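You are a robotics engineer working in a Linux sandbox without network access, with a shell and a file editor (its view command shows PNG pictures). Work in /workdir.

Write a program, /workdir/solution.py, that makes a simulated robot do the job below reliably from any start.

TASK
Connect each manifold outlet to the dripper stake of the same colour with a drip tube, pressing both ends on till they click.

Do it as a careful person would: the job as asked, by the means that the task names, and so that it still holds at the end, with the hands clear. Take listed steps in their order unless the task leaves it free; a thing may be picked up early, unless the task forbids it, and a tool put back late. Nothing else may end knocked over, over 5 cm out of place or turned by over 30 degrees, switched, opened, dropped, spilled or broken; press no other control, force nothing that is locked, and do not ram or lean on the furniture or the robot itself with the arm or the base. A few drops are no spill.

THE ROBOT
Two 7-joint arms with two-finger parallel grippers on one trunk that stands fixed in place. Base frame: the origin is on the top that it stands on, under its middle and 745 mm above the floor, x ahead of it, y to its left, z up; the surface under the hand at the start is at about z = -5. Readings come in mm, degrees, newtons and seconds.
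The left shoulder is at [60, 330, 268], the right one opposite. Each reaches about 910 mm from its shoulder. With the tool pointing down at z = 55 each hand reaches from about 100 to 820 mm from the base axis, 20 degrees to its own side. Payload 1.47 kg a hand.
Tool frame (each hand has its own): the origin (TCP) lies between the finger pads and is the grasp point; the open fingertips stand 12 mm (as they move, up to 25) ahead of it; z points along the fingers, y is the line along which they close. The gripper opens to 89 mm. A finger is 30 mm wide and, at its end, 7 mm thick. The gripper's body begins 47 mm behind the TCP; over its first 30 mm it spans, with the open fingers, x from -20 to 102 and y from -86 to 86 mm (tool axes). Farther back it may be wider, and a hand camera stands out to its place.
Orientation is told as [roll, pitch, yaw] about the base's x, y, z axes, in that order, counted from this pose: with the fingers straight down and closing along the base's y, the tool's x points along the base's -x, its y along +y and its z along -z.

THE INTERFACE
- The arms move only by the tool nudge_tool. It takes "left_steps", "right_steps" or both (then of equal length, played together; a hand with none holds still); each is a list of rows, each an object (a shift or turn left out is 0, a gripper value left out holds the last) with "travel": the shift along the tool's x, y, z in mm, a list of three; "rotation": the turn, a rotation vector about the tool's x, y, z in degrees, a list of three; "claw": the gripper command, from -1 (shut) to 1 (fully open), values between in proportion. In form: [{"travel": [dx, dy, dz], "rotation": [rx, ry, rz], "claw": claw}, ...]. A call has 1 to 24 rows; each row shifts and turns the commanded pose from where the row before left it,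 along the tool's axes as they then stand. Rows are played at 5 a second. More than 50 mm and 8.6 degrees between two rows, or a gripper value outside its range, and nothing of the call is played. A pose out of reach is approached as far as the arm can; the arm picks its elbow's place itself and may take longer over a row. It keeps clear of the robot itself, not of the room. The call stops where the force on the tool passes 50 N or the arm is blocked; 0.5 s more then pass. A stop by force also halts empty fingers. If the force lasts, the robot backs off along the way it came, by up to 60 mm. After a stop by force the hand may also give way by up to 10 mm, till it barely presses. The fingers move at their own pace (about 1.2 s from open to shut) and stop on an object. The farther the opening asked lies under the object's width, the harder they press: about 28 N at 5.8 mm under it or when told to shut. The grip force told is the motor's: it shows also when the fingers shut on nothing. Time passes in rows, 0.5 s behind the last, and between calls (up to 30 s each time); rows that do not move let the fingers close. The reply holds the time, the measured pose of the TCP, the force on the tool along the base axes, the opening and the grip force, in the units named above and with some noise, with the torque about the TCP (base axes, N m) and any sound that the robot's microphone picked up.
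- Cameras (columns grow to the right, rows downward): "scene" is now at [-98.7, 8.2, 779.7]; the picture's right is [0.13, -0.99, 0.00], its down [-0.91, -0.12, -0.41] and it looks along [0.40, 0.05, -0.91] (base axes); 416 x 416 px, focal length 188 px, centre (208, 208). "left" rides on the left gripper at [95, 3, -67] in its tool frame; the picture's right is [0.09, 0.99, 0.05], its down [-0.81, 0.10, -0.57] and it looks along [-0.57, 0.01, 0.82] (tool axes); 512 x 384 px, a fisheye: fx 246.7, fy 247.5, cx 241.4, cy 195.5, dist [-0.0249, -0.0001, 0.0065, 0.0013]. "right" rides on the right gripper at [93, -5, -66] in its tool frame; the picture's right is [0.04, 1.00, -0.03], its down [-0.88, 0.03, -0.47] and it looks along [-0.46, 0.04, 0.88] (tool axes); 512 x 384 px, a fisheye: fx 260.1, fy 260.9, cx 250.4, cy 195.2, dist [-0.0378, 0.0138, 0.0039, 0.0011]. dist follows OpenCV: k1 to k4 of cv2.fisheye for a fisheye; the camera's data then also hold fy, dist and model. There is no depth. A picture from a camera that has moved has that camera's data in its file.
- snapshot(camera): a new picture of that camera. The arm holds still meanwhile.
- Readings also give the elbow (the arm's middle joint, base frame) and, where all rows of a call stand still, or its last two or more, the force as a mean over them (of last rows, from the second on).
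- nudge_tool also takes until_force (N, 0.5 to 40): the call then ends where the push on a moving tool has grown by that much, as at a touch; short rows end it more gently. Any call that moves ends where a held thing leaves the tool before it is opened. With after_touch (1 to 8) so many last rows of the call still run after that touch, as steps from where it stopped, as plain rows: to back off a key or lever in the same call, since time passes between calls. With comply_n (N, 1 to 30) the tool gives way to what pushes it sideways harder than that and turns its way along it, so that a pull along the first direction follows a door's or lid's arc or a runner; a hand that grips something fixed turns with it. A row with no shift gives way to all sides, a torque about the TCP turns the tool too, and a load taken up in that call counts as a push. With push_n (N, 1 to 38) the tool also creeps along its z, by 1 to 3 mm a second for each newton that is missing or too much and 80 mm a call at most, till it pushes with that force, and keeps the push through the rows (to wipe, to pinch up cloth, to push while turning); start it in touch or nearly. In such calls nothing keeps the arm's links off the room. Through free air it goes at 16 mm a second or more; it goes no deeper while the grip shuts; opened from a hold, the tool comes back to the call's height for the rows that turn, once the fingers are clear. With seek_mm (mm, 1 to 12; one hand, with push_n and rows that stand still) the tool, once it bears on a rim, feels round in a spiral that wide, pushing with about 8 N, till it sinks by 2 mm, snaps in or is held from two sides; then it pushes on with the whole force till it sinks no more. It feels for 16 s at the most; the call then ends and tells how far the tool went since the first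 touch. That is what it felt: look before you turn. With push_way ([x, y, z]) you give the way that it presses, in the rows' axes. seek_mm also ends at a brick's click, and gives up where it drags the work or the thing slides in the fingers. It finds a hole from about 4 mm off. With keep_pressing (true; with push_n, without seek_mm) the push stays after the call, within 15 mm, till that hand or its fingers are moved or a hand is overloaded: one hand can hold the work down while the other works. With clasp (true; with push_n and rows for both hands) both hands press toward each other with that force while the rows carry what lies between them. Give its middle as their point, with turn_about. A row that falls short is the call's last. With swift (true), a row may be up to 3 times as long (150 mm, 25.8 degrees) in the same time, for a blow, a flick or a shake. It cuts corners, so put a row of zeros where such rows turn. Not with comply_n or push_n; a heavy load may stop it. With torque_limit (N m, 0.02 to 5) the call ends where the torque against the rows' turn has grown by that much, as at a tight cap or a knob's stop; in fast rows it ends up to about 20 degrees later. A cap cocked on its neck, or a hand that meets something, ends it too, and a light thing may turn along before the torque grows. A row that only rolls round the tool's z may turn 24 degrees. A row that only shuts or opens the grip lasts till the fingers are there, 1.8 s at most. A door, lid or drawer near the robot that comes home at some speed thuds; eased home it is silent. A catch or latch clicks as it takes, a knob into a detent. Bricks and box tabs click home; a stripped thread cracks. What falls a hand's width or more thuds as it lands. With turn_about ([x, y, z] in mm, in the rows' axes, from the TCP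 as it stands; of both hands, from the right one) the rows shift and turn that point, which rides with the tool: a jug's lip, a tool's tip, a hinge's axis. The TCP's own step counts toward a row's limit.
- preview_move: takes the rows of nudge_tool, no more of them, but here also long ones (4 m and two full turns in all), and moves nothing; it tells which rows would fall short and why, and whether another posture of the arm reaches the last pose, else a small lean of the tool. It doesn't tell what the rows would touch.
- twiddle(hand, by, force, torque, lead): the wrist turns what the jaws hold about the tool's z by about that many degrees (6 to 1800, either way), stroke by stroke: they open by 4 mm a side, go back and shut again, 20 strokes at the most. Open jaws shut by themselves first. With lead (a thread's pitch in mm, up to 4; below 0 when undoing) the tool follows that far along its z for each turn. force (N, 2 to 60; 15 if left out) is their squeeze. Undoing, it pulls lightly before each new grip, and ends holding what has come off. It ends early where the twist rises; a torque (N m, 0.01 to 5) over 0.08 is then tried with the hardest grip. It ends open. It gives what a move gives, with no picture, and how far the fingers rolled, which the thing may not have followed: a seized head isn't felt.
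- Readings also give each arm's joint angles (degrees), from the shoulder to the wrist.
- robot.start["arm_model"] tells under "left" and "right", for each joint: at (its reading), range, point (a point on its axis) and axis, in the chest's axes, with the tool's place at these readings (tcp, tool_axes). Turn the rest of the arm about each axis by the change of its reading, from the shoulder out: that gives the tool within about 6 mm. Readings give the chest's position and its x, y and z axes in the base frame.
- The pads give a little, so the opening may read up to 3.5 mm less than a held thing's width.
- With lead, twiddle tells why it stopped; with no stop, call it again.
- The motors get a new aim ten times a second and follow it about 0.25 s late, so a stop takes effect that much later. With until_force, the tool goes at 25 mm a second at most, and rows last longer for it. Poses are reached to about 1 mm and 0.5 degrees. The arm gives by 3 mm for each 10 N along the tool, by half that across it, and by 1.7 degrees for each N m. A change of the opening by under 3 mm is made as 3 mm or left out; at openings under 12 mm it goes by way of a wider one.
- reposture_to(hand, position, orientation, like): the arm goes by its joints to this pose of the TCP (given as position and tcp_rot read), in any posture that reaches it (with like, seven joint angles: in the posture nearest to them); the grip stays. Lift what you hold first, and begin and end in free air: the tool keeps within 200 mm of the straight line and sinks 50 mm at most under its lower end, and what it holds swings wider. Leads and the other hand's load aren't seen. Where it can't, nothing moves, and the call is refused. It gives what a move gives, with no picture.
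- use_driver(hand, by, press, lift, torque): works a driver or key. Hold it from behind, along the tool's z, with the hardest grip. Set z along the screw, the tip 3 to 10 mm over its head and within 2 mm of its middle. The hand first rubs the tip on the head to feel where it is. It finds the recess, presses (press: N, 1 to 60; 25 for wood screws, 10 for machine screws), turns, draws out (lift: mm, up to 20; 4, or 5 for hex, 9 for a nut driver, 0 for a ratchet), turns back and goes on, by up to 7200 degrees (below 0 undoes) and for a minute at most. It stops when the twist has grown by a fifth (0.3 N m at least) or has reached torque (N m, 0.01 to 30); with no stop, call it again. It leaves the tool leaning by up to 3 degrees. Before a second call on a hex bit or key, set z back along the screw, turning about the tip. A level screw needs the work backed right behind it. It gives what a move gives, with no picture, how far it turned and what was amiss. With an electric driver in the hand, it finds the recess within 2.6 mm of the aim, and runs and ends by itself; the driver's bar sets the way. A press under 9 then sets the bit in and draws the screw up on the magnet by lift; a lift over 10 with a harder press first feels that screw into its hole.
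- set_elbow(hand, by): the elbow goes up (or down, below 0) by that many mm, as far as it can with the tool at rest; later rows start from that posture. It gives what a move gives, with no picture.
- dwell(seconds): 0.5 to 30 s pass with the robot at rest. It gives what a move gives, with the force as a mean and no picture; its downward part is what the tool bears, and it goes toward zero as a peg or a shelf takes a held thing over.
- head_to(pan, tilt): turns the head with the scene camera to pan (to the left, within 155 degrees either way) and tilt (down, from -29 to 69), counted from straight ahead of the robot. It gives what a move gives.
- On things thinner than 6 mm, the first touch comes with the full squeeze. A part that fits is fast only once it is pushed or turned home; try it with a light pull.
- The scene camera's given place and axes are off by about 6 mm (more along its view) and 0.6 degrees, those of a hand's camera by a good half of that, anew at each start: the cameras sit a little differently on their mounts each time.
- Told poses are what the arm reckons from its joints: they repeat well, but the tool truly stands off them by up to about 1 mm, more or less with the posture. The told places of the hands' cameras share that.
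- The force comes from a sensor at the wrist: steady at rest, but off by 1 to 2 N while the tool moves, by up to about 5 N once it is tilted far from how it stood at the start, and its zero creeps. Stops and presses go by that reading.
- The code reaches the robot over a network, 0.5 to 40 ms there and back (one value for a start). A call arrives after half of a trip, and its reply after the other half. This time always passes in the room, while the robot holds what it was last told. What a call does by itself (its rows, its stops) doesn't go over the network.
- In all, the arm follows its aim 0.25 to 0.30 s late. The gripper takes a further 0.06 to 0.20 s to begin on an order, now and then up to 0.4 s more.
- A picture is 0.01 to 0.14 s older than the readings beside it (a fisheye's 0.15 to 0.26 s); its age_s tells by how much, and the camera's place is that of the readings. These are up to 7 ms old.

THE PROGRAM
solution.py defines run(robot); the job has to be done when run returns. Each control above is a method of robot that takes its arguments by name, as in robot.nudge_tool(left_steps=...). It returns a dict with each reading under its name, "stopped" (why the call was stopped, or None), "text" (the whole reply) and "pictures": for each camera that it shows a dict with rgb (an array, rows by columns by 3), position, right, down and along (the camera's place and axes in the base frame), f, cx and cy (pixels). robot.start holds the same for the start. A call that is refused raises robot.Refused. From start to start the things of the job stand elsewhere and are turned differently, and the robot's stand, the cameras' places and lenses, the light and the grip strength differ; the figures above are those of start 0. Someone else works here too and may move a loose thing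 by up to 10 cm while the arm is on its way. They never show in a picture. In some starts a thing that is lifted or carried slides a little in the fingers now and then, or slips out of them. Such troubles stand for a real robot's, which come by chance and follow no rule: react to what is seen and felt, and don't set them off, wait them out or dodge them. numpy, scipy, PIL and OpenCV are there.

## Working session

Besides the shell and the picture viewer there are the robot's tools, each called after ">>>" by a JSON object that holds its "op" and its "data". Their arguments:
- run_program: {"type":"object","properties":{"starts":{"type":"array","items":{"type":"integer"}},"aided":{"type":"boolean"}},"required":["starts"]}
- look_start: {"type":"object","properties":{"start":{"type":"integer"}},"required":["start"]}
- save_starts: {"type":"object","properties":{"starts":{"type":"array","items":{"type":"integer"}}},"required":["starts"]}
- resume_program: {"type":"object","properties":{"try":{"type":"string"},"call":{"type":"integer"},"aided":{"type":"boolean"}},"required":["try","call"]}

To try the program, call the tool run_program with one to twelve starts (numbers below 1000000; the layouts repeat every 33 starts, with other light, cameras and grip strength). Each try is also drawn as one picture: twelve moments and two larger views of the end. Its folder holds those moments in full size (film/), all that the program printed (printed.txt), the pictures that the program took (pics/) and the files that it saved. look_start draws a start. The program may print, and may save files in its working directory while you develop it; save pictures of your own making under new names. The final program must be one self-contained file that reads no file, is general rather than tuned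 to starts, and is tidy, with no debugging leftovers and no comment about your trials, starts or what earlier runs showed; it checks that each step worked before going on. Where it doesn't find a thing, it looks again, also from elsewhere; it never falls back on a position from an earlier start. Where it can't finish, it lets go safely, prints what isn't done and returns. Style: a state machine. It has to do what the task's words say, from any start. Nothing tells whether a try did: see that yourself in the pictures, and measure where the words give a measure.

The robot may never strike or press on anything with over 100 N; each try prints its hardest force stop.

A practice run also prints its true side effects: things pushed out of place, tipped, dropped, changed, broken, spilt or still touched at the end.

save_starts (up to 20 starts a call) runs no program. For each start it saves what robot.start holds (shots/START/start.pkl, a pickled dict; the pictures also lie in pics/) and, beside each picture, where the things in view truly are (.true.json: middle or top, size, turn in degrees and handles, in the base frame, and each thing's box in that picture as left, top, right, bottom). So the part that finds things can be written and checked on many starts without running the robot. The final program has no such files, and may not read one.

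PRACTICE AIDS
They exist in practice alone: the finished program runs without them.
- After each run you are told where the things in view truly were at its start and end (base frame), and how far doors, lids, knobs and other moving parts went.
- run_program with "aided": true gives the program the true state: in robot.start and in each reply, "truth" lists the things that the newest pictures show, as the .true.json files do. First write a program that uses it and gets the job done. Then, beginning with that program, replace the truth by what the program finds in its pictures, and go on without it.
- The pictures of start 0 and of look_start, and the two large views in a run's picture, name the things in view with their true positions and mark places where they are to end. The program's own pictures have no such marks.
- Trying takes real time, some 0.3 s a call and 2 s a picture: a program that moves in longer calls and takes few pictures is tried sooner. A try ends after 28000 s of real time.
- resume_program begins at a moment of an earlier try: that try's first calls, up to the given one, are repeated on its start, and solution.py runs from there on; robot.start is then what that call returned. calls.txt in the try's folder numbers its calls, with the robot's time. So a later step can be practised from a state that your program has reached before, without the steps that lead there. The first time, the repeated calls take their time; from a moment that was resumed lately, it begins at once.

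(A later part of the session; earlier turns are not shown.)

```bash
cd /workdir && sed -n 395,596p solution.py
```

```text
BODY_RADIUS, BODY_HALF = 8.2, 14.5              # the grey part; a black boot joins it to the tube
TUBE_RADIUS = 2.8

# mouth is the direction from the grey part's centre to its open end. With the tube's radius this
# stands for a stretch of tube, with none for the gap between two connectors; mouth points along it.
Connector = namedtuple("Connector", "centre mouth score radius", defaults=[1.0, BODY_RADIUS])


class Palette:
    """Tells connectors and tubes from wood, by how the bare bench looks in the same picture."""

    def __init__(self, view, bench):
        places = level_grid(bench.origin, 500.0, 20.0, bench.z)
        places = places[bench.in_sight(view, places)]
        self.view = view
        self.wood = np.median(view.at(view.rgb, places) if len(places) else view.rgb.reshape(-1, 3), axis=0)

    def brightness(self, rgb):
        return rgb.sum(axis=-1) / self.wood.sum()

    def bluer(self, rgb):
        return np.log((rgb + 6.0) / (self.wood + 6.0)) @ np.float32([-0.6, -0.4, 1.0])

    def grey(self, rgb):
        bluer = self.bluer(rgb)
        return ramp(bluer, 0.04, 0.10) * ramp(bluer, 0.75, 0.55) * ramp(self.brightness(rgb), 0.3, 0.42)

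    def black(self, rgb):
        return ramp(self.brightness(rgb), 0.7, 0.48)

    def connector_at(self, points):
        return np.mean(self.grey(self.view.at(self.view.rgb, points)) * self.view.shows(points)) > 0.4


class TopView:
    """A square of the bench as if seen from above, searched for lying things of a given radius."""

    HEADINGS = toward(np.arange(0.0, 360.0, 10.0))

    def __init__(self, view, bench, centre, half, radius):
        palette = Palette(view, bench)
        self.radius, self.grid = radius, level_grid(centre, half, 2.0, bench.z + radius)
        rgb, self.shown = view.at(view.rgb, self.grid), view.shows(self.grid)
        self.black = np.float32(palette.black(rgb) * self.shown)
        self.grey = np.float32(palette.grey(rgb) * self.shown) * (1 - self.black)
        shaded_wood = np.float32(ramp(np.abs(palette.bluer(rgb)), 0.12, 0.05))
        self.clutter = self.grey + self.black * (1 - 0.7 * shaded_wood)
        likely = cv2.blur(self.grey, (5, 5)) if radius == BODY_RADIUS else self.black
        steep = norm(view.p - self.grid) < 1.3 * (view.p[2] - bench.z) + 90.0
        cells = np.argwhere((likely > 0.5) & steep)
        self.cells = cells[bench.in_sight(view, self.grid[tuple(cells.T)])]

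    def share(self, image, along, across):
        """For each likely cell and each heading, the image's mean at these offsets."""
        a, b = np.array(list(product(along, across))).T
        offsets = a[:, None] * self.HEADINGS[:, None] + b[:, None] * np.cross(UP, self.HEADINGS)[:, None]
        return sample(image, self.cells[:, None, None, ::-1] + offsets[..., :2] / 2.0).mean(axis=-1)

    def flanks(self, image, along, across):
        left, right = self.share(image, along, [across]), self.share(image, along, [-across])
        return 0.82 * np.minimum(left, right) + 0.18 * np.maximum(left, right)

    def peaks(self, score, least):
        places, best, found = self.grid[tuple(self.cells.T)], score.max(axis=1), []
        for i in np.argsort(-best)[:np.sum(best > least)]:
            if all(norm(places[i] - other.centre) > 14.0 for other in found):
                near = norm(places - places[i]) < 7.0
                alike = self.HEADINGS @ self.HEADINGS[np.argmax(score[i])] > 0.5
                weight = np.maximum(score[near] - 0.8 * best[i], 0.0) * alike
                place = np.average(places[near], axis=0, weights=weight.sum(axis=1))
                found.append(Connector(place, unit(weight.sum(axis=0) @ self.HEADINGS), best[i], self.radius))
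        return found


def lying_connectors(view, bench, centre, half, lenient=False):
    """Connectors that lie on the bench within a square: grey oblongs with a black tail."""
    top = TopView(view, bench, centre, half, BODY_RADIUS)
    score = top.share(top.grey, (-12, -6, 0, 6, 12), (-5.5, 0, 5.5)) ** 2
    score *= (1 - top.flanks(top.grey, (-10, 0, 10), 14)) * (1 - 0.7 * top.share(top.grey, (21,), (-4, 4)))
    score *= top.share(ndimage.maximum_filter(top.black, 3), (-19, -24, -29, -34), (0,))
    score *= 0.5 + 0.55 * top.share(ndimage.maximum_filter(top.black + ~top.shown, 7), (-44, -52, -60), (0,))
    score *= 1 - top.flanks(top.clutter, (-24, -32, -40), 11)
    return top.peaks(score, 0.45 if lenient else 0.55)


def lying_stretches(view, bench, centre, half):
    """Stretches of tube that lie on the bench within a square: black lines with bare wood beside them."""
    top = TopView(view, bench, centre, half, TUBE_RADIUS)
    taken = ndimage.maximum_filter(top.black + ~top.shown, 3)
    bare = 1 - top.share(taken, (-16, -8, 0, 8, 16), (-18, -14, -10, 10, 14, 18))
    return top.peaks(top.share(top.black, (-16, -8, 0, 8, 16), (0,)) * bare ** 6, 0.55)


def is_new(seen, known, apart):
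    return all(norm(seen.centre - other.centre) > apart for other in known)


def narrow_gaps(connectors):
    """The gaps between connectors that lie too close together for a finger."""
    return [Connector((a.centre + b.centre) / 2, unit(a.mouth + np.sign(a.mouth @ b.mouth) * b.mouth), radius=0.0)
            for a, b in combinations(connectors, 2) if norm(a.centre - b.centre) < 32.0]


def colour_gap(a, b):
    """How unlike two colours are; a change of hue counts for more than one of shade."""
    ratio = np.log((a + 10.0) / (b + 10.0))
    shade = ratio.mean(axis=-1, keepdims=True)
    return np.hypot(shade[..., 0], 3.0 * norm(ratio - shade))


def connector_match(view, centres, mouths, slack):
    """How well a picture shows a connector in each of these poses, to within `slack`; 0 to 1."""
    to_eye = view.p - centres
    aside = unit(np.cross(mouths, to_eye))
    front = np.cross(aside, mouths) * -np.sign(np.sum(to_eye * mouths, axis=-1, keepdims=True))

    def colours(along, across, radius=0.0):
        spots = [[centres + a * mouths + b * aside + np.sqrt(max(radius ** 2 - b ** 2, 0.0)) * front
                  for b in across] for a in along]
        return view.at(view.rgb, np.array(spots))

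    def edge(inside, outside):
        gap = colour_gap(inside, outside)
        return (gap ** 2 / (gap ** 2 + 0.22 ** 2)).mean(axis=(0, 1))

    along, sides = (-10.0, -3.5, 3.5, 10.0), np.array([-1.0, 1.0])
    body = colours(along, sides * (BODY_RADIUS - slack), BODY_RADIUS)
    flanks = edge(body, colours(along, sides * (BODY_RADIUS + slack)))
    plain = ramp(colour_gap(body[1:], body[:-1]).mean(axis=(0, 1)), 0.45, 0.08)
    lip = colours((BODY_HALF - slack - 6.0, BODY_HALF - slack, BODY_HALF + slack), (-4.0, 4.0), BODY_RADIUS)
    end = edge(lip[1:2], lip[2:]) * (1.0 - edge(lip[:1], lip[1:2]))
    tail = colours((-19.0, -25.0, -31.0), (-7.5, 0.0, 7.5)).sum(axis=-1)
    black = ramp(tail[:, 1] / (tail[:, ::2].min(axis=1) + 1.0), 1.0, 0.55).mean(axis=0)
    return flanks ** 2 * plain * (0.25 + 0.75 * end) * (0.25 + 0.75 * black)


def connector_edges(view, centre, mouth):
    aside = unit(np.cross(centre - view.p, mouth))
    own = view.at(view.rgb, np.array([centre + a * mouth + b * aside for a, b in product((0, 9), (-5, 0, 5))]))

    def likeness(rgb):
        return 0.3 + 0.7 * ramp(colour_gap(rgb[..., None, :], own).min(axis=-1), 0.5, 0.15)

    outline = cylinder_outline(view, centre, mouth, BODY_RADIUS, BODY_HALF)
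    return snap_to_edges(view, outline, round(2.0 * view.pixels_per_mm(centre) + 0.3), likeness)


def polish_connector(views, centre, mouth):
    """Lays a nearly right pose on the edges in the views."""
    def errors(x, sightings):
        R = turn(x[3:6])
        parts = [edge_errors(view, edges._replace(radial=edges.radial @ R.T), centre + x[:3], R @ mouth,
                             BODY_RADIUS + x[6], BODY_HALF + x[7]) for view, edges in zip(views, sightings)]
        return np.concatenate([x / ([4.0] * 3 + [10.0] * 3 + [0.4, 0.7])] + parts)

    for _ in range(3):
        sightings = [connector_edges(view, centre, mouth) for view in views]
        x = least_squares(errors, np.zeros(8), args=(sightings,), loss="cauchy", f_scale=0.7).x
        centre, mouth = centre + x[:3], turn(x[3:6]) @ mouth
    return centre, mouth


def fit_connector(views, guess, spread):
    """Closes in on the pose that matches all views; its score is that of the worst view."""
    draws = np.random.default_rng(0).normal(size=(700, 6))
    mean, scatter = np.r_[guess.centre, 20.0 * guess.mouth], spread * np.eye(6)
    for slack in np.linspace(3.0, 2.0, 6):
        poses = mean + np.vstack([draws, -draws]) @ scatter.T
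        match = np.prod([connector_match(view, poses[:, :3], unit(poses[:, 3:]), slack) for view in views], axis=0)
        best = poses[np.argsort(-match)[:60]]
        mean, scatter = best.mean(axis=0), np.linalg.cholesky(2.0 * np.cov(best.T) + 0.1 * np.eye(6))
    centre, mouth = polish_connector(views, mean[:3], unit(mean[3:]))
    return Connector(centre, mouth, min(float(connector_match(view, centre, mouth, 2.5)) for view in views))


def hanging_connector(views, near):
    """The best match for a connector that hangs mouth down close to a place."""
    ticks = np.arange(-105.0, 106.0, 3.5)
    places = near + np.stack(np.meshgrid(ticks, ticks, ticks[13:]), axis=-1).reshape(-1, 3)
    places = places[norm((places - near)[:, :2]) < 115.0]
    blob = np.ones(len(places))
    for view in views:
        aside = unit(np.cross(UP, view.p - near))
        ring = toward(np.arange(-120.0, 121.0, 60.0))[:, :2] @ [unit(np.cross(aside, view.p - near)), aside]
        middle = view.at(view.rgb, places)
        inside = colour_gap(view.at(view.rgb, places + 4.0 * ring[:, None]), middle)
        outside = colour_gap(view.at(view.rgb, places + 21.0 * ring[:, None]), middle)
        blob *= ramp(outside - 1.5 * inside.mean(axis=0), -0.1, 0.3).mean(axis=0) * view.shows(places)
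    places = places[np.argsort(-blob)[:1500]]
    tilts = [(x, y, 0.0) for x, y in product(np.linspace(-51.0, 51.0, 7), repeat=2) if np.hypot(x, y) < 55.0]
    mouths = turn(tilts) @ -UP
    places, mouths = np.repeat(places, len(mouths), axis=0), np.tile(mouths, (len(places), 1))
    match, fits = np.prod([connector_match(view, places, mouths, 3.5) for view in views], axis=0), []
    while len(fits) < 5 and all(fit.score < 0.25 for fit in fits):
        best = np.argmax(match)
        fits.append(fit_connector(views, Connector(places[best], mouths[best]), 3.0))
        match[norm(places - places[best]) < 12.0] = 0.0
    return max(fits, key=lambda fit: fit.score)


# ---------------------------------------------------------------- the arms
```

```bash
cd /workdir && cp solution.py final_v10.py && md5sum solution.py
```

```text
700f40b993da4594a4c91be5923a43d2  solution.py
```

>>> {"op": "run_program", "data": {"starts": [32,396,397,398,399,400,401,402,403,404,405,406]}}

```text
start 32: the program ran to its end; ended at 909 s after 830 calls; force stops 0; side effects: none; picture: runs/047_start32/film.png
truly, at the start (base frame, mm): drip tube middle [108.0, 501.0, 2.0]; tube connector middle [108.0, 409.0, 6.0], turned 165.0 degrees; drip tube middle [270.0, 415.0, 2.0]; tube connector middle [242.0, 329.0, 6.0], turned -160.0 degrees; tube connector middle [310.0, 331.0, 6.0], turned -168.0 degrees; drip tube middle [592.0, 345.0, 2.0]; tube connector middle [558.0, 258.0, 6.0], turned -8.0 degrees; tube connector middle [638.0, 263.0, 6.0], turned -164.0 degrees; drip tube middle [144.0, -149.0, 2.0]; tube connector middle [114.0, -52.0, 6.0], turned -178.0 degrees; tube connector middle [224.0, -92.0, 6.0], turned -37.0 degrees; drip tube middle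 [301.0, -248.0, 2.0]; tube connector middle [260.0, -167.0, 6.0], turned -167.0 degrees; tube connector middle [333.0, -162.0, 6.0], turned -7.0 degrees; white daisy plant middle [691.0, 641.0, 157.0], turned -3.0 degrees; white daisy nursery pot middle [694.0, 646.0, 59.0], turned -96.0 degrees
truly, at the end (base frame, mm): drip tube middle [305.0, 209.0, 163.0]; tube connector middle [249.0, 137.0, 73.0], turned -95.0 degrees; tube connector middle [374.0, 281.0, 114.0], turned -73.0 degrees; drip tube middle [292.0, 26.0, 168.0]; tube connector middle [360.0, -19.0, 114.0], turned 82.0 degrees; tube connector middle [247.0, 87.0, 73.0], turned 112.0 degrees; drip tube middle [299.0, 223.0, 170.0]; tube connector middle [371.0, 206.0, 114.0], turned 97.0 degrees; tube connector middle [254.0, 236.0, 73.0], turned 163.0 degrees; drip tube middle [290.0, 29.0, 169.0]; tube connector middle [245.0, 37.0, 73.0], turned -93.0 degrees; tube connector middle [364.0, 56.0, 114.0], turned -116.0 degrees; drip tube middle [301.0, 152.0, 171.0]; tube connector middle [252.0, 186.0, 73.0], turned -52.0 degrees; tube connector middle [367.0, 131.0, 114.0], turned -115.0 degrees; lobelia plant middle [642.0, -415.0, 118.0], turned -3.0 degrees
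Each outlet is connected to its stake.

start 396: the program ran to its end; ended at 832 s after 730 calls; force stops 0; side effects: none; picture: runs/047_start396/film.png
truly, at the start (base frame, mm): drip tube middle [296.0, 395.0, -1.0]; tube connector middle [236.0, 340.0, 3.0], turned 162.0 degrees; tube connector middle [275.0, 305.0, 3.0], turned 150.0 degrees; drip tube middle [353.0, 426.0, 2.0]; tube connector middle [287.0, 363.0, 4.0], turned -43.0 degrees; tube connector middle [357.0, 331.0, 3.0], turned -13.0 degrees; drip tube middle [423.0, 426.0, -1.0]; tube connector middle [439.0, 339.0, 3.0], turned 129.0 degrees; tube connector middle [479.0, 358.0, 3.0], turned 65.0 degrees; drip tube middle [171.0, -215.0, -1.0]; tube connector middle [97.0, -169.0, 3.0], turned -144.0 degrees; tube connector middle [160.0, -122.0, 3.0], turned 0.0 degrees; drip tube middle [255.0, -307.0, -1.0]; tube connector middle [288.0, -222.0, 3.0], turned 140.0 degrees; tube connector middle [336.0, -266.0, 3.0], turned -42.0 degrees; white daisy plant middle [667.0, 559.0, 154.0], turned -3.0 degrees
truly, at the end (base frame, mm): drip tube middle [288.0, 121.0, 160.0]; tube connector middle [351.0, 199.0, 111.0], turned 94.0 degrees; tube connector middle [226.0, 54.0, 70.0], turned 81.0 degrees; drip tube middle [282.0, 104.0, 161.0]; tube connector middle [228.0, 104.0, 70.0], turned -99.0 degrees; tube connector middle [344.0, 49.0, 111.0], turned -68.0 degrees; drip tube middle [276.0, 155.0, 167.0]; tube connector middle [231.0, 154.0, 70.0], turned -74.0 degrees; tube connector middle [347.0, 124.0, 112.0], turned -67.0 degrees; drip tube middle [278.0, -45.0, 166.0]; tube connector middle [224.0, 4.0, 70.0], turned -55.0 degrees; tube connector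 middle [337.0, -101.0, 111.0], turned -107.0 degrees; drip tube middle [270.0, -49.0, 168.0]; tube connector middle [222.0, -46.0, 70.0], turned -69.0 degrees; tube connector middle [341.0, -26.0, 111.0], turned -117.0 degrees; lobelia plant middle [620.0, -496.0, 115.0], turned -3.0 degrees
Each outlet is connected to its stake.

start 397: the program ran to its end; ended at 1068 s after 946 calls; force stops 0; side effects: none; picture: runs/047_start397/film.png
truly, at the start (base frame, mm): drip tube middle [83.0, 121.0, 0.0]; tube connector middle [128.0, 50.0, 4.0], turned 55.0 degrees; tube connector middle [155.0, 70.0, 4.0], turned -136.0 degrees; drip tube middle [343.0, 269.0, 0.0]; tube connector middle [260.0, 226.0, 4.0], turned -46.0 degrees; tube connector middle [324.0, 178.0, 4.0], turned 150.0 degrees; drip tube middle [479.0, 222.0, 0.0]; tube connector middle [456.0, 136.0, 4.0], turned -175.0 degrees; tube connector middle [521.0, 140.0, 4.0], turned -162.0 degrees; drip tube middle [355.0, -449.0, 0.0]; tube connector middle [290.0, -391.0, 4.0], turned -140.0 degrees; tube connector middle [327.0, -367.0, 4.0], turned 21.0 degrees; drip tube middle [549.0, -382.0, 0.0]; tube connector middle [492.0, -314.0, 4.0], turned 20.0 degrees; tube connector middle [574.0, -292.0, 4.0], turned -23.0 degrees; white daisy plant middle [541.0, 509.0, 155.0], turned 13.0 degrees
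truly, at the end (base frame, mm): drip tube middle [289.0, -12.0, 160.0]; tube connector middle [257.0, -98.0, 70.0], turned -90.0 degrees; tube connector middle [337.0, 75.0, 112.0], turned -78.0 degrees; drip tube middle [302.0, -65.0, 169.0]; tube connector middle [371.0, -70.0, 112.0], turned 104.0 degrees; tube connector middle [245.0, -49.0, 70.0], turned 97.0 degrees; drip tube middle [277.0, 18.0, 165.0]; tube connector middle [234.0, -1.0, 70.0], turned -78.0 degrees; tube connector middle [354.0, 3.0, 112.0], turned -59.0 degrees; drip tube middle [328.0, -183.0, 166.0]; tube connector middle [268.0, -146.0, 70.0], turned -99.0 degrees; tube connector middle [406.0, -216.0, 112.0], turned -103.0 degrees; drip tube middle [321.0, -182.0, 167.0]; tube connector middle [389.0, -143.0, 112.0], turned 118.0 degrees; tube connector middle [280.0, -195.0, 70.0], turned 125.0 degrees; white daisy plant middle [541.0, 509.0, 155.0], turned 13.0 degrees
seat: the connector did not find its barb
Each outlet is connected to its stake.

start 398: the program ran to its end; ended at 912 s after 825 calls; force stops 0; side effects: none; picture: runs/047_start398/film.png
truly, at the start (base frame, mm): drip tube middle [238.0, 366.0, -4.0]; tube connector middle [150.0, 373.0, 0.0], turned -75.0 degrees; tube connector middle [182.0, 285.0, 0.0], turned 147.0 degrees; drip tube middle [332.0, 365.0, -4.0]; tube connector middle [286.0, 280.0, 0.0], turned -12.0 degrees; tube connector middle [386.0, 286.0, 0.0], turned -164.0 degrees; drip tube middle [483.0, 251.0, -4.0]; tube connector middle [507.0, 157.0, 0.0], turned 19.0 degrees; tube connector middle [572.0, 227.0, 0.0], turned -125.0 degrees; drip tube middle [83.0, -201.0, -4.0]; tube connector middle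 [23.0, -135.0, 0.0], turned -158.0 degrees; tube connector middle [73.0, -115.0, 0.0], turned 29.0 degrees; drip tube middle [251.0, -316.0, -4.0]; tube connector middle [285.0, -233.0, 0.0], turned 139.0 degrees; tube connector middle [313.0, -264.0, 0.0], turned 162.0 degrees; white daisy plant middle [670.0, 506.0, 151.0], turned -8.0 degrees
truly, at the end (base frame, mm): drip tube middle [244.0, 146.0, 160.0]; tube connector middle [196.0, 145.0, 65.0], turned -78.0 degrees; tube connector middle [309.0, 104.0, 107.0], turned -86.0 degrees; drip tube middle [246.0, 92.0, 154.0]; tube connector middle [189.0, 96.0, 65.0], turned -86.0 degrees; tube connector middle [298.0, 30.0, 107.0], turned -72.0 degrees; drip tube middle [217.0, -62.0, 163.0]; tube connector middle [288.0, -45.0, 106.0], turned 95.0 degrees; tube connector middle [168.0, -53.0, 65.0], turned 112.0 degrees; drip tube middle [221.0, -57.0, 161.0]; tube connector middle [175.0, -3.0, 65.0], turned -117.0 degrees; tube connector middle [277.0, -119.0, 106.0], turned -85.0 degrees; drip tube middle [247.0, 113.0, 153.0]; tube connector middle [320.0, 178.0, 106.0], turned 95.0 degrees; tube connector middle [182.0, 46.0, 65.0], turned 57.0 degrees; lobelia plant middle [521.0, -540.0, 112.0], turned -8.0 degrees
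Each outlet is connected to its stake.

start 399: the program ran to its end; ended at 976 s after 870 calls; force stops 0; side effects: none; picture: runs/047_start399/film.png
truly, at the start (base frame, mm): drip tube middle [149.0, 207.0, -1.0]; tube connector middle [77.0, 155.0, 4.0], turned -25.0 degrees; tube connector middle [140.0, 112.0, 4.0], turned 152.0 degrees; drip tube middle [232.0, 253.0, -1.0]; tube connector middle [205.0, 159.0, 4.0], turned -16.0 degrees; tube connector middle [281.0, 182.0, 4.0], turned -168.0 degrees; drip tube middle [380.0, 278.0, -1.0]; tube connector middle [357.0, 188.0, 4.0], turned 1.0 degrees; tube connector middle [420.0, 199.0, 4.0], turned 9.0 degrees; drip tube middle [180.0, -486.0, -1.0]; tube connector middle [152.0, -395.0, 4.0], turned -179.0 degrees; tube connector middle [228.0, -410.0, 4.0], turned -10.0 degrees; drip tube middle [340.0, -465.0, -1.0]; tube connector middle [349.0, -371.0, 4.0], turned 172.0 degrees; tube connector middle [421.0, -421.0, 4.0], turned -47.0 degrees
truly, at the end (base frame, mm): drip tube middle [260.0, -188.0, 165.0]; tube connector middle [326.0, -240.0, 111.0], turned 79.0 degrees; tube connector middle [212.0, -136.0, 69.0], turned 90.0 degrees; drip tube middle [263.0, -135.0, 141.0]; tube connector middle [210.0, -186.0, 69.0], turned -132.0 degrees; tube connector middle [328.0, -165.0, 111.0], turned -77.0 degrees; drip tube middle [271.0, -44.0, 166.0]; tube connector middle [215.0, -36.0, 69.0], turned -88.0 degrees; tube connector middle [331.0, -90.0, 111.0], turned -68.0 degrees; drip tube middle [267.0, -10.0, 157.0]; tube connector middle [337.0, 60.0, 111.0], turned 105.0 degrees; tube connector middle [213.0, -86.0, 69.0], turned 70.0 degrees; drip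 tube middle [264.0, 23.0, 163.0]; tube connector middle [334.0, -15.0, 111.0], turned 104.0 degrees; tube connector middle [217.0, 14.0, 69.0], turned 67.0 degrees; lobelia plant middle [611.0, -633.0, 115.0], turned -2.0 degrees
take: the hanging connector is not where it was seen
Each outlet is connected to its stake.

start 400: the program ran to its end; ended at 836 s after 734 calls; force stops 0; side effects: none; picture: runs/047_start400/film.png
truly, at the start (base frame, mm): drip tube middle [301.0, 396.0, -1.0]; tube connector middle [274.0, 313.0, 3.0], turned 0.0 degrees; tube connector middle [319.0, 310.0, 3.0], turned 175.0 degrees; drip tube middle [370.0, 355.0, -1.0]; tube connector middle [339.0, 256.0, 3.0], turned -7.0 degrees; tube connector middle [457.0, 306.0, 3.0], turned -138.0 degrees; drip tube middle [688.0, 247.0, -1.0]; tube connector middle [600.0, 204.0, 3.0], turned -41.0 degrees; tube connector middle [683.0, 151.0, 3.0], turned 154.0 degrees; drip tube middle [334.0, -353.0, -1.0]; tube connector middle [241.0, -320.0, 3.0], turned -124.0 degrees; tube connector middle [320.0, -261.0, 3.0], turned 29.0 degrees; drip tube middle [442.0, -362.0, -1.0]; tube connector middle [404.0, -272.0, 3.0], turned -175.0 degrees; tube connector middle [485.0, -285.0, 3.0], turned 1.0 degrees
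truly, at the end (base frame, mm): drip tube middle [316.0, 116.0, 165.0]; tube connector middle [269.0, 116.0, 68.0], turned -81.0 degrees; tube connector middle [385.0, 82.0, 109.0], turned -68.0 degrees; drip tube middle [317.0, 62.0, 160.0]; tube connector middle [265.0, 66.0, 68.0], turned -89.0 degrees; tube connector middle [379.0, 7.0, 109.0], turned -69.0 degrees; drip tube middle [325.0, 79.0, 157.0]; tube connector middle [390.0, 157.0, 109.0], turned 92.0 degrees; tube connector middle [261.0, 16.0, 68.0], turned 64.0 degrees; drip tube middle [301.0, -90.0, 163.0]; tube connector middle [257.0, -34.0, 68.0], turned -101.0 degrees; tube connector middle [368.0, -142.0, 109.0], turned -118.0 degrees; drip tube middle [298.0, -88.0, 164.0]; tube connector middle [254.0, -84.0, 68.0], turned -126.0 degrees; tube connector middle [374.0, -68.0, 109.0], turned -124.0 degrees; lobelia plant middle [639.0, -546.0, 115.0], turned -4.0 degrees
Each outlet is connected to its stake.

start 401: the program ran to its end; ended at 1083 s after 952 calls; force stops 0; side effects: none; picture: runs/047_start401/film.png
truly, at the start (base frame, mm): drip tube middle [230.0, 257.0, 5.0]; tube connector middle [130.0, 251.0, 5.0], turned -88.0 degrees; tube connector middle [200.0, 162.0, 5.0], turned 154.0 degrees; drip tube middle [257.0, 281.0, 1.0]; tube connector middle [299.0, 216.0, 5.0], turned 35.0 degrees; tube connector middle [322.0, 218.0, 5.0], turned 46.0 degrees; drip tube middle [598.0, 180.0, 3.0]; tube connector middle [571.0, 100.0, 5.0], turned 164.0 degrees; tube connector middle [540.0, 125.0, 6.0], turned 155.0 degrees; drip tube middle [255.0, -396.0, 1.0]; tube connector middle [244.0, -307.0, 5.0], turned 170.0 degrees; tube connector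 middle [291.0, -318.0, 5.0], turned -5.0 degrees; drip tube middle [419.0, -371.0, 1.0]; tube connector middle [336.0, -357.0, 5.0], turned -132.0 degrees; tube connector middle [390.0, -269.0, 5.0], turned 19.0 degrees
truly, at the end (base frame, mm): drip tube middle [301.0, -132.0, 169.0]; tube connector middle [370.0, -106.0, 112.0], turned 77.0 degrees; tube connector middle [253.0, -135.0, 70.0], turned 93.0 degrees; drip tube middle [308.0, -131.0, 166.0]; tube connector middle [372.0, -181.0, 112.0], turned 93.0 degrees; tube connector middle [252.0, -85.0, 70.0], turned 108.0 degrees; drip tube middle [302.0, -14.0, 166.0]; tube connector middle [368.0, -31.0, 112.0], turned 126.0 degrees; tube connector middle [249.0, 15.0, 70.0], turned -153.0 degrees; drip tube middle [294.0, 70.0, 168.0]; tube connector middle [366.0, 44.0, 112.0], turned 99.0 degrees; tube connector middle [247.0, 65.0, 70.0], turned 65.0 degrees; drip tube middle [306.0, 33.0, 159.0]; tube connector middle [250.0, -35.0, 70.0], turned -126.0 degrees; tube connector middle [363.0, 119.0, 112.0], turned -98.0 degrees; white daisy plant middle [652.0, 502.0, 156.0], turned 2.0 degrees
take: the hanging connector is out of reach
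take: the left hand has lost its connector
Each outlet is connected to its stake.

start 402: the program ran to its end; ended at 870 s after 756 calls; force stops 0; side effects: none; picture: runs/047_start402/film.png
truly, at the start (base frame, mm): drip tube middle [151.0, 539.0, 3.0]; tube connector middle [98.0, 460.0, 7.0], turned -17.0 degrees; tube connector middle [189.0, 451.0, 7.0], turned -174.0 degrees; drip tube middle [343.0, 570.0, 5.0]; tube connector middle [347.0, 489.0, 8.0], turned -20.0 degrees; tube connector middle [307.0, 492.0, 7.0], turned -19.0 degrees; drip tube middle [498.0, 468.0, 3.0]; tube connector middle [414.0, 453.0, 7.0], turned 112.0 degrees; tube connector middle [424.0, 423.0, 7.0], turned 60.0 degrees; drip tube middle [198.0, -301.0, 3.0]; tube connector middle [222.0, -220.0, 7.0], turned -29.0 degrees; tube connector middle [262.0, -238.0, 7.0], turned 139.0 degrees; drip tube middle [525.0, -91.0, 3.0]; tube connector middle [466.0, -25.0, 7.0], turned -158.0 degrees; tube connector middle [526.0, 1.0, 7.0], turned 18.0 degrees
truly, at the end (base frame, mm): drip tube middle [286.0, 223.0, 170.0]; tube connector middle [241.0, 229.0, 73.0], turned -36.0 degrees; tube connector middle [356.0, 194.0, 114.0], turned -71.0 degrees; drip tube middle [296.0, 191.0, 163.0]; tube connector middle [362.0, 268.0, 114.0], turned 92.0 degrees; tube connector middle [233.0, 129.0, 73.0], turned 104.0 degrees; drip tube middle [270.0, 16.0, 167.0]; tube connector middle [338.0, -30.0, 114.0], turned 70.0 degrees; tube connector middle [228.0, 79.0, 73.0], turned 104.0 degrees; drip tube middle [270.0, 19.0, 167.0]; tube connector middle [224.0, 29.0, 73.0], turned -92.0 degrees; tube connector middle [344.0, 44.0, 114.0],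 turned -116.0 degrees; drip tube middle [288.0, 167.0, 165.0]; tube connector middle [237.0, 179.0, 73.0], turned -64.0 degrees; tube connector middle [350.0, 119.0, 114.0], turned -119.0 degrees; lobelia plant middle [606.0, -436.0, 119.0], turned -5.0 degrees
Each outlet is connected to its stake.

start 403: the program ran to its end; ended at 950 s after 839 calls; force stops 0; side effects: none; picture: runs/047_start403/film.png
truly, at the start (base frame, mm): drip tube middle [185.0, 215.0, -5.0]; tube connector middle [133.0, 145.0, 0.0], turned -17.0 degrees; tube connector middle [174.0, 129.0, 0.0], turned 151.0 degrees; drip tube middle [317.0, 209.0, -5.0]; tube connector middle [252.0, 153.0, 0.0], turned 118.0 degrees; tube connector middle [283.0, 129.0, 0.0], turned -29.0 degrees; drip tube middle [473.0, 152.0, -5.0]; tube connector middle [514.0, 69.0, 0.0], turned 49.0 degrees; tube connector middle [552.0, 120.0, 0.0], turned -37.0 degrees; drip tube middle [288.0, -458.0, -3.0]; tube connector middle [368.0, -446.0, 1.0], turned 128.0 degrees; tube connector middle [358.0, -416.0, -1.0], turned 119.0 degrees; drip tube middle [455.0, -413.0, -5.0]; tube connector middle [392.0, -347.0, 0.0], turned -160.0 degrees; tube connector middle [472.0, -321.0, 0.0], turned 6.0 degrees; white daisy plant middle [562.0, 484.0, 151.0], turned 11.0 degrees
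truly, at the end (base frame, mm): drip tube middle [313.0, -191.0, 163.0]; tube connector middle [378.0, -160.0, 105.0], turned 92.0 degrees; tube connector middle [267.0, -206.0, 64.0], turned 66.0 degrees; drip tube middle [295.0, -33.0, 152.0]; tube connector middle [336.0, 61.0, 105.0], turned 86.0 degrees; tube connector middle [248.0, -108.0, 64.0], turned 84.0 degrees; drip tube middle [288.0, -52.0, 157.0]; tube connector middle [239.0, -59.0, 64.0], turned -63.0 degrees; tube connector middle [364.0, -86.0, 105.0], turned -47.0 degrees; drip tube middle [321.0, -179.0, 158.0]; tube connector middle [391.0, -233.0, 105.0], turned 93.0 degrees; tube connector middle [257.0, -157.0, 64.0], turned 40.0 degrees; drip tube middle [276.0, -19.0, 161.0]; tube connector middle [230.0, -9.0, 64.0], turned -59.0 degrees; tube connector middle [350.0, -12.0, 105.0], turned -68.0 degrees; white daisy plant middle [562.0, 484.0, 151.0], turned 11.0 degrees
take: the left hand has lost its connector
Each outlet is connected to its stake.

start 404: the program ran to its end; ended at 923 s after 864 calls; force stops 0; side effects: none; picture: runs/047_start404/film.png
truly, at the start (base frame, mm): drip tube middle [191.0, 461.0, -5.0]; tube connector middle [184.0, 373.0, 0.0], turned 110.0 degrees; tube connector middle [228.0, 381.0, 0.0], turned -177.0 degrees; drip tube middle [281.0, 395.0, -5.0]; tube connector middle [272.0, 307.0, 0.0], turned 108.0 degrees; tube connector middle [316.0, 314.0, 0.0], turned -179.0 degrees; drip tube middle [570.0, 286.0, -5.0]; tube connector middle [485.0, 241.0, 0.0], turned -47.0 degrees; tube connector middle [564.0, 190.0, 0.0], turned 160.0 degrees; drip tube middle [81.0, -200.0, -5.0]; tube connector middle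 [9.0, -127.0, 0.0], turned -151.0 degrees; tube connector middle [132.0, -112.0, 0.0], turned -13.0 degrees; drip tube middle [227.0, -302.0, -5.0]; tube connector middle [211.0, -200.0, 0.0], turned 170.0 degrees; tube connector middle [327.0, -268.0, 0.0], turned -55.0 degrees; white daisy plant middle [716.0, 496.0, 150.0], turned -12.0 degrees
truly, at the end (base frame, mm): drip tube middle [270.0, 128.0, 156.0]; tube connector middle [199.0, 70.0, 66.0], turned -106.0 degrees; tube connector middle [345.0, 192.0, 108.0], turned -76.0 degrees; drip tube middle [262.0, 109.0, 158.0]; tube connector middle [209.0, 118.0, 66.0], turned -85.0 degrees; tube connector middle [314.0, 45.0, 108.0], turned -78.0 degrees; drip tube middle [228.0, -31.0, 166.0]; tube connector middle [178.0, -28.0, 66.0], turned -143.0 degrees; tube connector middle [299.0, -28.0, 108.0], turned -77.0 degrees; drip tube middle [236.0, -30.0, 162.0]; tube connector middle [283.0, -101.0, 108.0], turned 111.0 degrees; tube connector middle [189.0, 21.0, 66.0], turned 58.0 degrees; drip tube middle [263.0, 157.0, 164.0]; tube connector middle [330.0, 119.0, 108.0], turned 94.0 degrees; tube connector middle [220.0, 167.0, 66.0], turned 99.0 degrees; lobelia plant middle [499.0, -537.0, 111.0], turned -12.0 degrees
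Each outlet is connected to its stake.

start 405: the program ran to its end; ended at 978 s after 895 calls; force stops 0; side effects: none; picture: runs/047_start405/film.png
truly, at the start (base frame, mm): drip tube middle [184.0, 200.0, 6.0]; tube connector middle [93.0, 245.0, 6.0], turned -168.0 degrees; tube connector middle [126.0, 109.0, 6.0], turned 172.0 degrees; drip tube middle [208.0, 184.0, 1.0]; tube connector middle [193.0, 99.0, 6.0], turned -162.0 degrees; tube connector middle [257.0, 103.0, 6.0], turned -152.0 degrees; drip tube middle [443.0, 238.0, 1.0]; tube connector middle [467.0, 144.0, 6.0], turned -158.0 degrees; tube connector middle [518.0, 196.0, 6.0], turned -132.0 degrees; drip tube middle [204.0, -476.0, 1.0]; tube connector middle [211.0, -377.0, 6.0], turned 166.0 degrees; tube connector middle [290.0, -439.0, 6.0], turned -49.0 degrees; drip tube middle [492.0, -482.0, 1.0]; tube connector middle [430.0, -412.0, 6.0], turned -155.0 degrees; tube connector middle [500.0, -391.0, 6.0], turned 12.0 degrees; white daisy plant middle [571.0, 487.0, 156.0], turned 9.0 degrees
truly, at the end (base frame, mm): drip tube middle [283.0, -16.0, 162.0]; tube connector middle [244.0, -98.0, 72.0], turned -125.0 degrees; tube connector middle [336.0, 69.0, 114.0], turned -77.0 degrees; drip tube middle [317.0, -172.0, 168.0]; tube connector middle [252.0, -148.0, 72.0], turned -124.0 degrees; tube connector middle [385.0, -227.0, 114.0], turned -100.0 degrees; drip tube middle [273.0, 17.0, 167.0]; tube connector middle [228.0, 0.0, 72.0], turned -77.0 degrees; tube connector middle [348.0, -5.0, 114.0], turned -53.0 degrees; drip tube middle [291.0, -73.0, 171.0]; tube connector middle [236.0, -49.0, 72.0], turned -82.0 degrees; tube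 connector middle [360.0, -79.0, 114.0], turned -108.0 degrees; drip tube middle [307.0, -185.0, 172.0]; tube connector middle [260.0, -197.0, 72.0], turned -118.0 degrees; tube connector middle [372.0, -153.0, 114.0], turned -108.0 degrees; white daisy plant middle [571.0, 487.0, 156.0], turned 9.0 degrees
Each outlet is connected to its stake.

start 406: the program ran to its end; ended at 1437 s after 1742 calls; force stops 0; side effects: none; picture: runs/047_start406/film.png
truly, at the start (base frame, mm): drip tube middle [169.0, 11.0, -5.0]; tube connector middle [122.0, -73.0, 0.0], turned -13.0 degrees; tube connector middle [216.0, -71.0, 0.0], turned -170.0 degrees; drip tube middle [237.0, 151.0, -5.0]; tube connector middle [229.0, 55.0, 0.0], turned 11.0 degrees; tube connector middle [310.0, 95.0, 0.0], turned -149.0 degrees; drip tube middle [444.0, 67.0, -5.0]; tube connector middle [444.0, -30.0, 0.0], turned 19.0 degrees; tube connector middle [533.0, 26.0, 0.0], turned -131.0 degrees; drip tube middle [103.0, -586.0, -5.0]; tube connector middle [91.0, -492.0, 0.0], turned 171.0 degrees; tube connector middle [177.0, -526.0, 0.0], turned -38.0 degrees; drip tube middle [318.0, -641.0, -5.0]; tube connector middle [310.0, -556.0, 0.0], turned 125.0 degrees; tube connector middle [354.0, -561.0, 0.0], turned -5.0 degrees; white daisy plant middle [633.0, 259.0, 151.0], turned -1.0 degrees
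truly, at the end (base frame, mm): drip tube middle [262.0, -189.0, 153.0]; tube connector middle [210.0, -262.0, 65.0], turned -119.0 degrees; tube connector middle [329.0, -113.0, 106.0], turned -61.0 degrees; drip tube middle [257.0, -348.0, 163.0]; tube connector middle [327.0, -336.0, 107.0], turned 132.0 degrees; tube connector middle [209.0, -362.0, 65.0], turned 167.0 degrees; drip tube middle [261.0, -185.0, 157.0]; tube connector middle [329.0, -187.0, 106.0], turned 120.0 degrees; tube connector middle [211.0, -161.0, 65.0], turned 36.0 degrees; drip tube middle [274.0, -228.0, 162.0]; tube connector middle [212.0, -211.0, 65.0], turned -124.0 degrees; tube connector middle [328.0, -262.0, 106.0], turned -71.0 degrees; drip tube middle [264.0, -344.0, 154.0]; tube connector middle [210.0, -312.0, 65.0], turned -37.0 degrees; tube connector middle [326.0, -412.0, 106.0], turned -39.0 degrees; white daisy plant middle [633.0, 259.0, 151.0], turned -1.0 degrees
bring: the ports are out of reach
take: the hanging connector is out of reach
bring: the ports are out of reach
hold_out: the right hand fell short of [ 453. -194.  289.]
hold_out: the right hand fell short of [ 453. -194.  289.]
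hold_out: the right hand fell short of [ 453. -194.  289.]
take: the left hand has lost its connector
take: the hanging connector is not where it was seen
Each outlet is connected to its stake.
```

```bash
cd /workdir && cat t45.py; python t45.py 047; ls runs/047_start32 runs/047_start32/pics | head -20
```

```text
import sys,glob,json,cv2,numpy as np
from final_v7 import *
tiles=[]
for d in sorted(glob.glob(f'runs/{int(sys.argv[1]):03d}_*'),key=lambda d:int(d.split('start')[1])):
    best=None
    for f in sorted(glob.glob(d+'/pics/*_left.png'),key=lambda f:int(f.split('/')[-1].split('_')[0]))[1:4]:
        j=json.load(open(f[:-4]+'.json')); j['rgb']=cv2.imread(f)[...,::-1]
        v=View(j,np.zeros(6),Pose(np.array(j['position'])-[95,0,67],tool_axes(0.),0.),89.); t=find_ports(v)
        if t is not None:
            p=v.project(t); e=abs(p[0,1]-p[4,1])+0.2*norm(p.mean(0)-v.centre)
            if best is None or e<best[0]: best=(e,f,p)
    _,f,p=best; c=p.mean(0).astype(int); im=cv2.copyMakeBorder(cv2.imread(f),200,200,200,200,0)[c[1]+110:c[1]+290,c[0]+20:c[0]+380]
    im=cv2.resize(im,None,fx=1,fy=1,interpolation=cv2.INTER_CUBIC); cv2.putText(im,d.split('start')[1],(3,175),0,0.6,(0,255,255),2); tiles.append(im)
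while len(tiles)%4: tiles.append(tiles[0]*0)
cv2.imwrite('v/a.png',np.vstack([np.hstack(tiles[i:i+4]) for i in range(0,len(tiles),4)]))
runs/047_start32:
calls.txt
film
film.png
pics
printed.txt
solution.py

runs/047_start32/pics:
000_left.json
000_left.png
000_right.json
000_right.png
000_scene.json
000_scene.png
006_left.json
006_left.png
015_left.json
015_left.png
019_left.json
```

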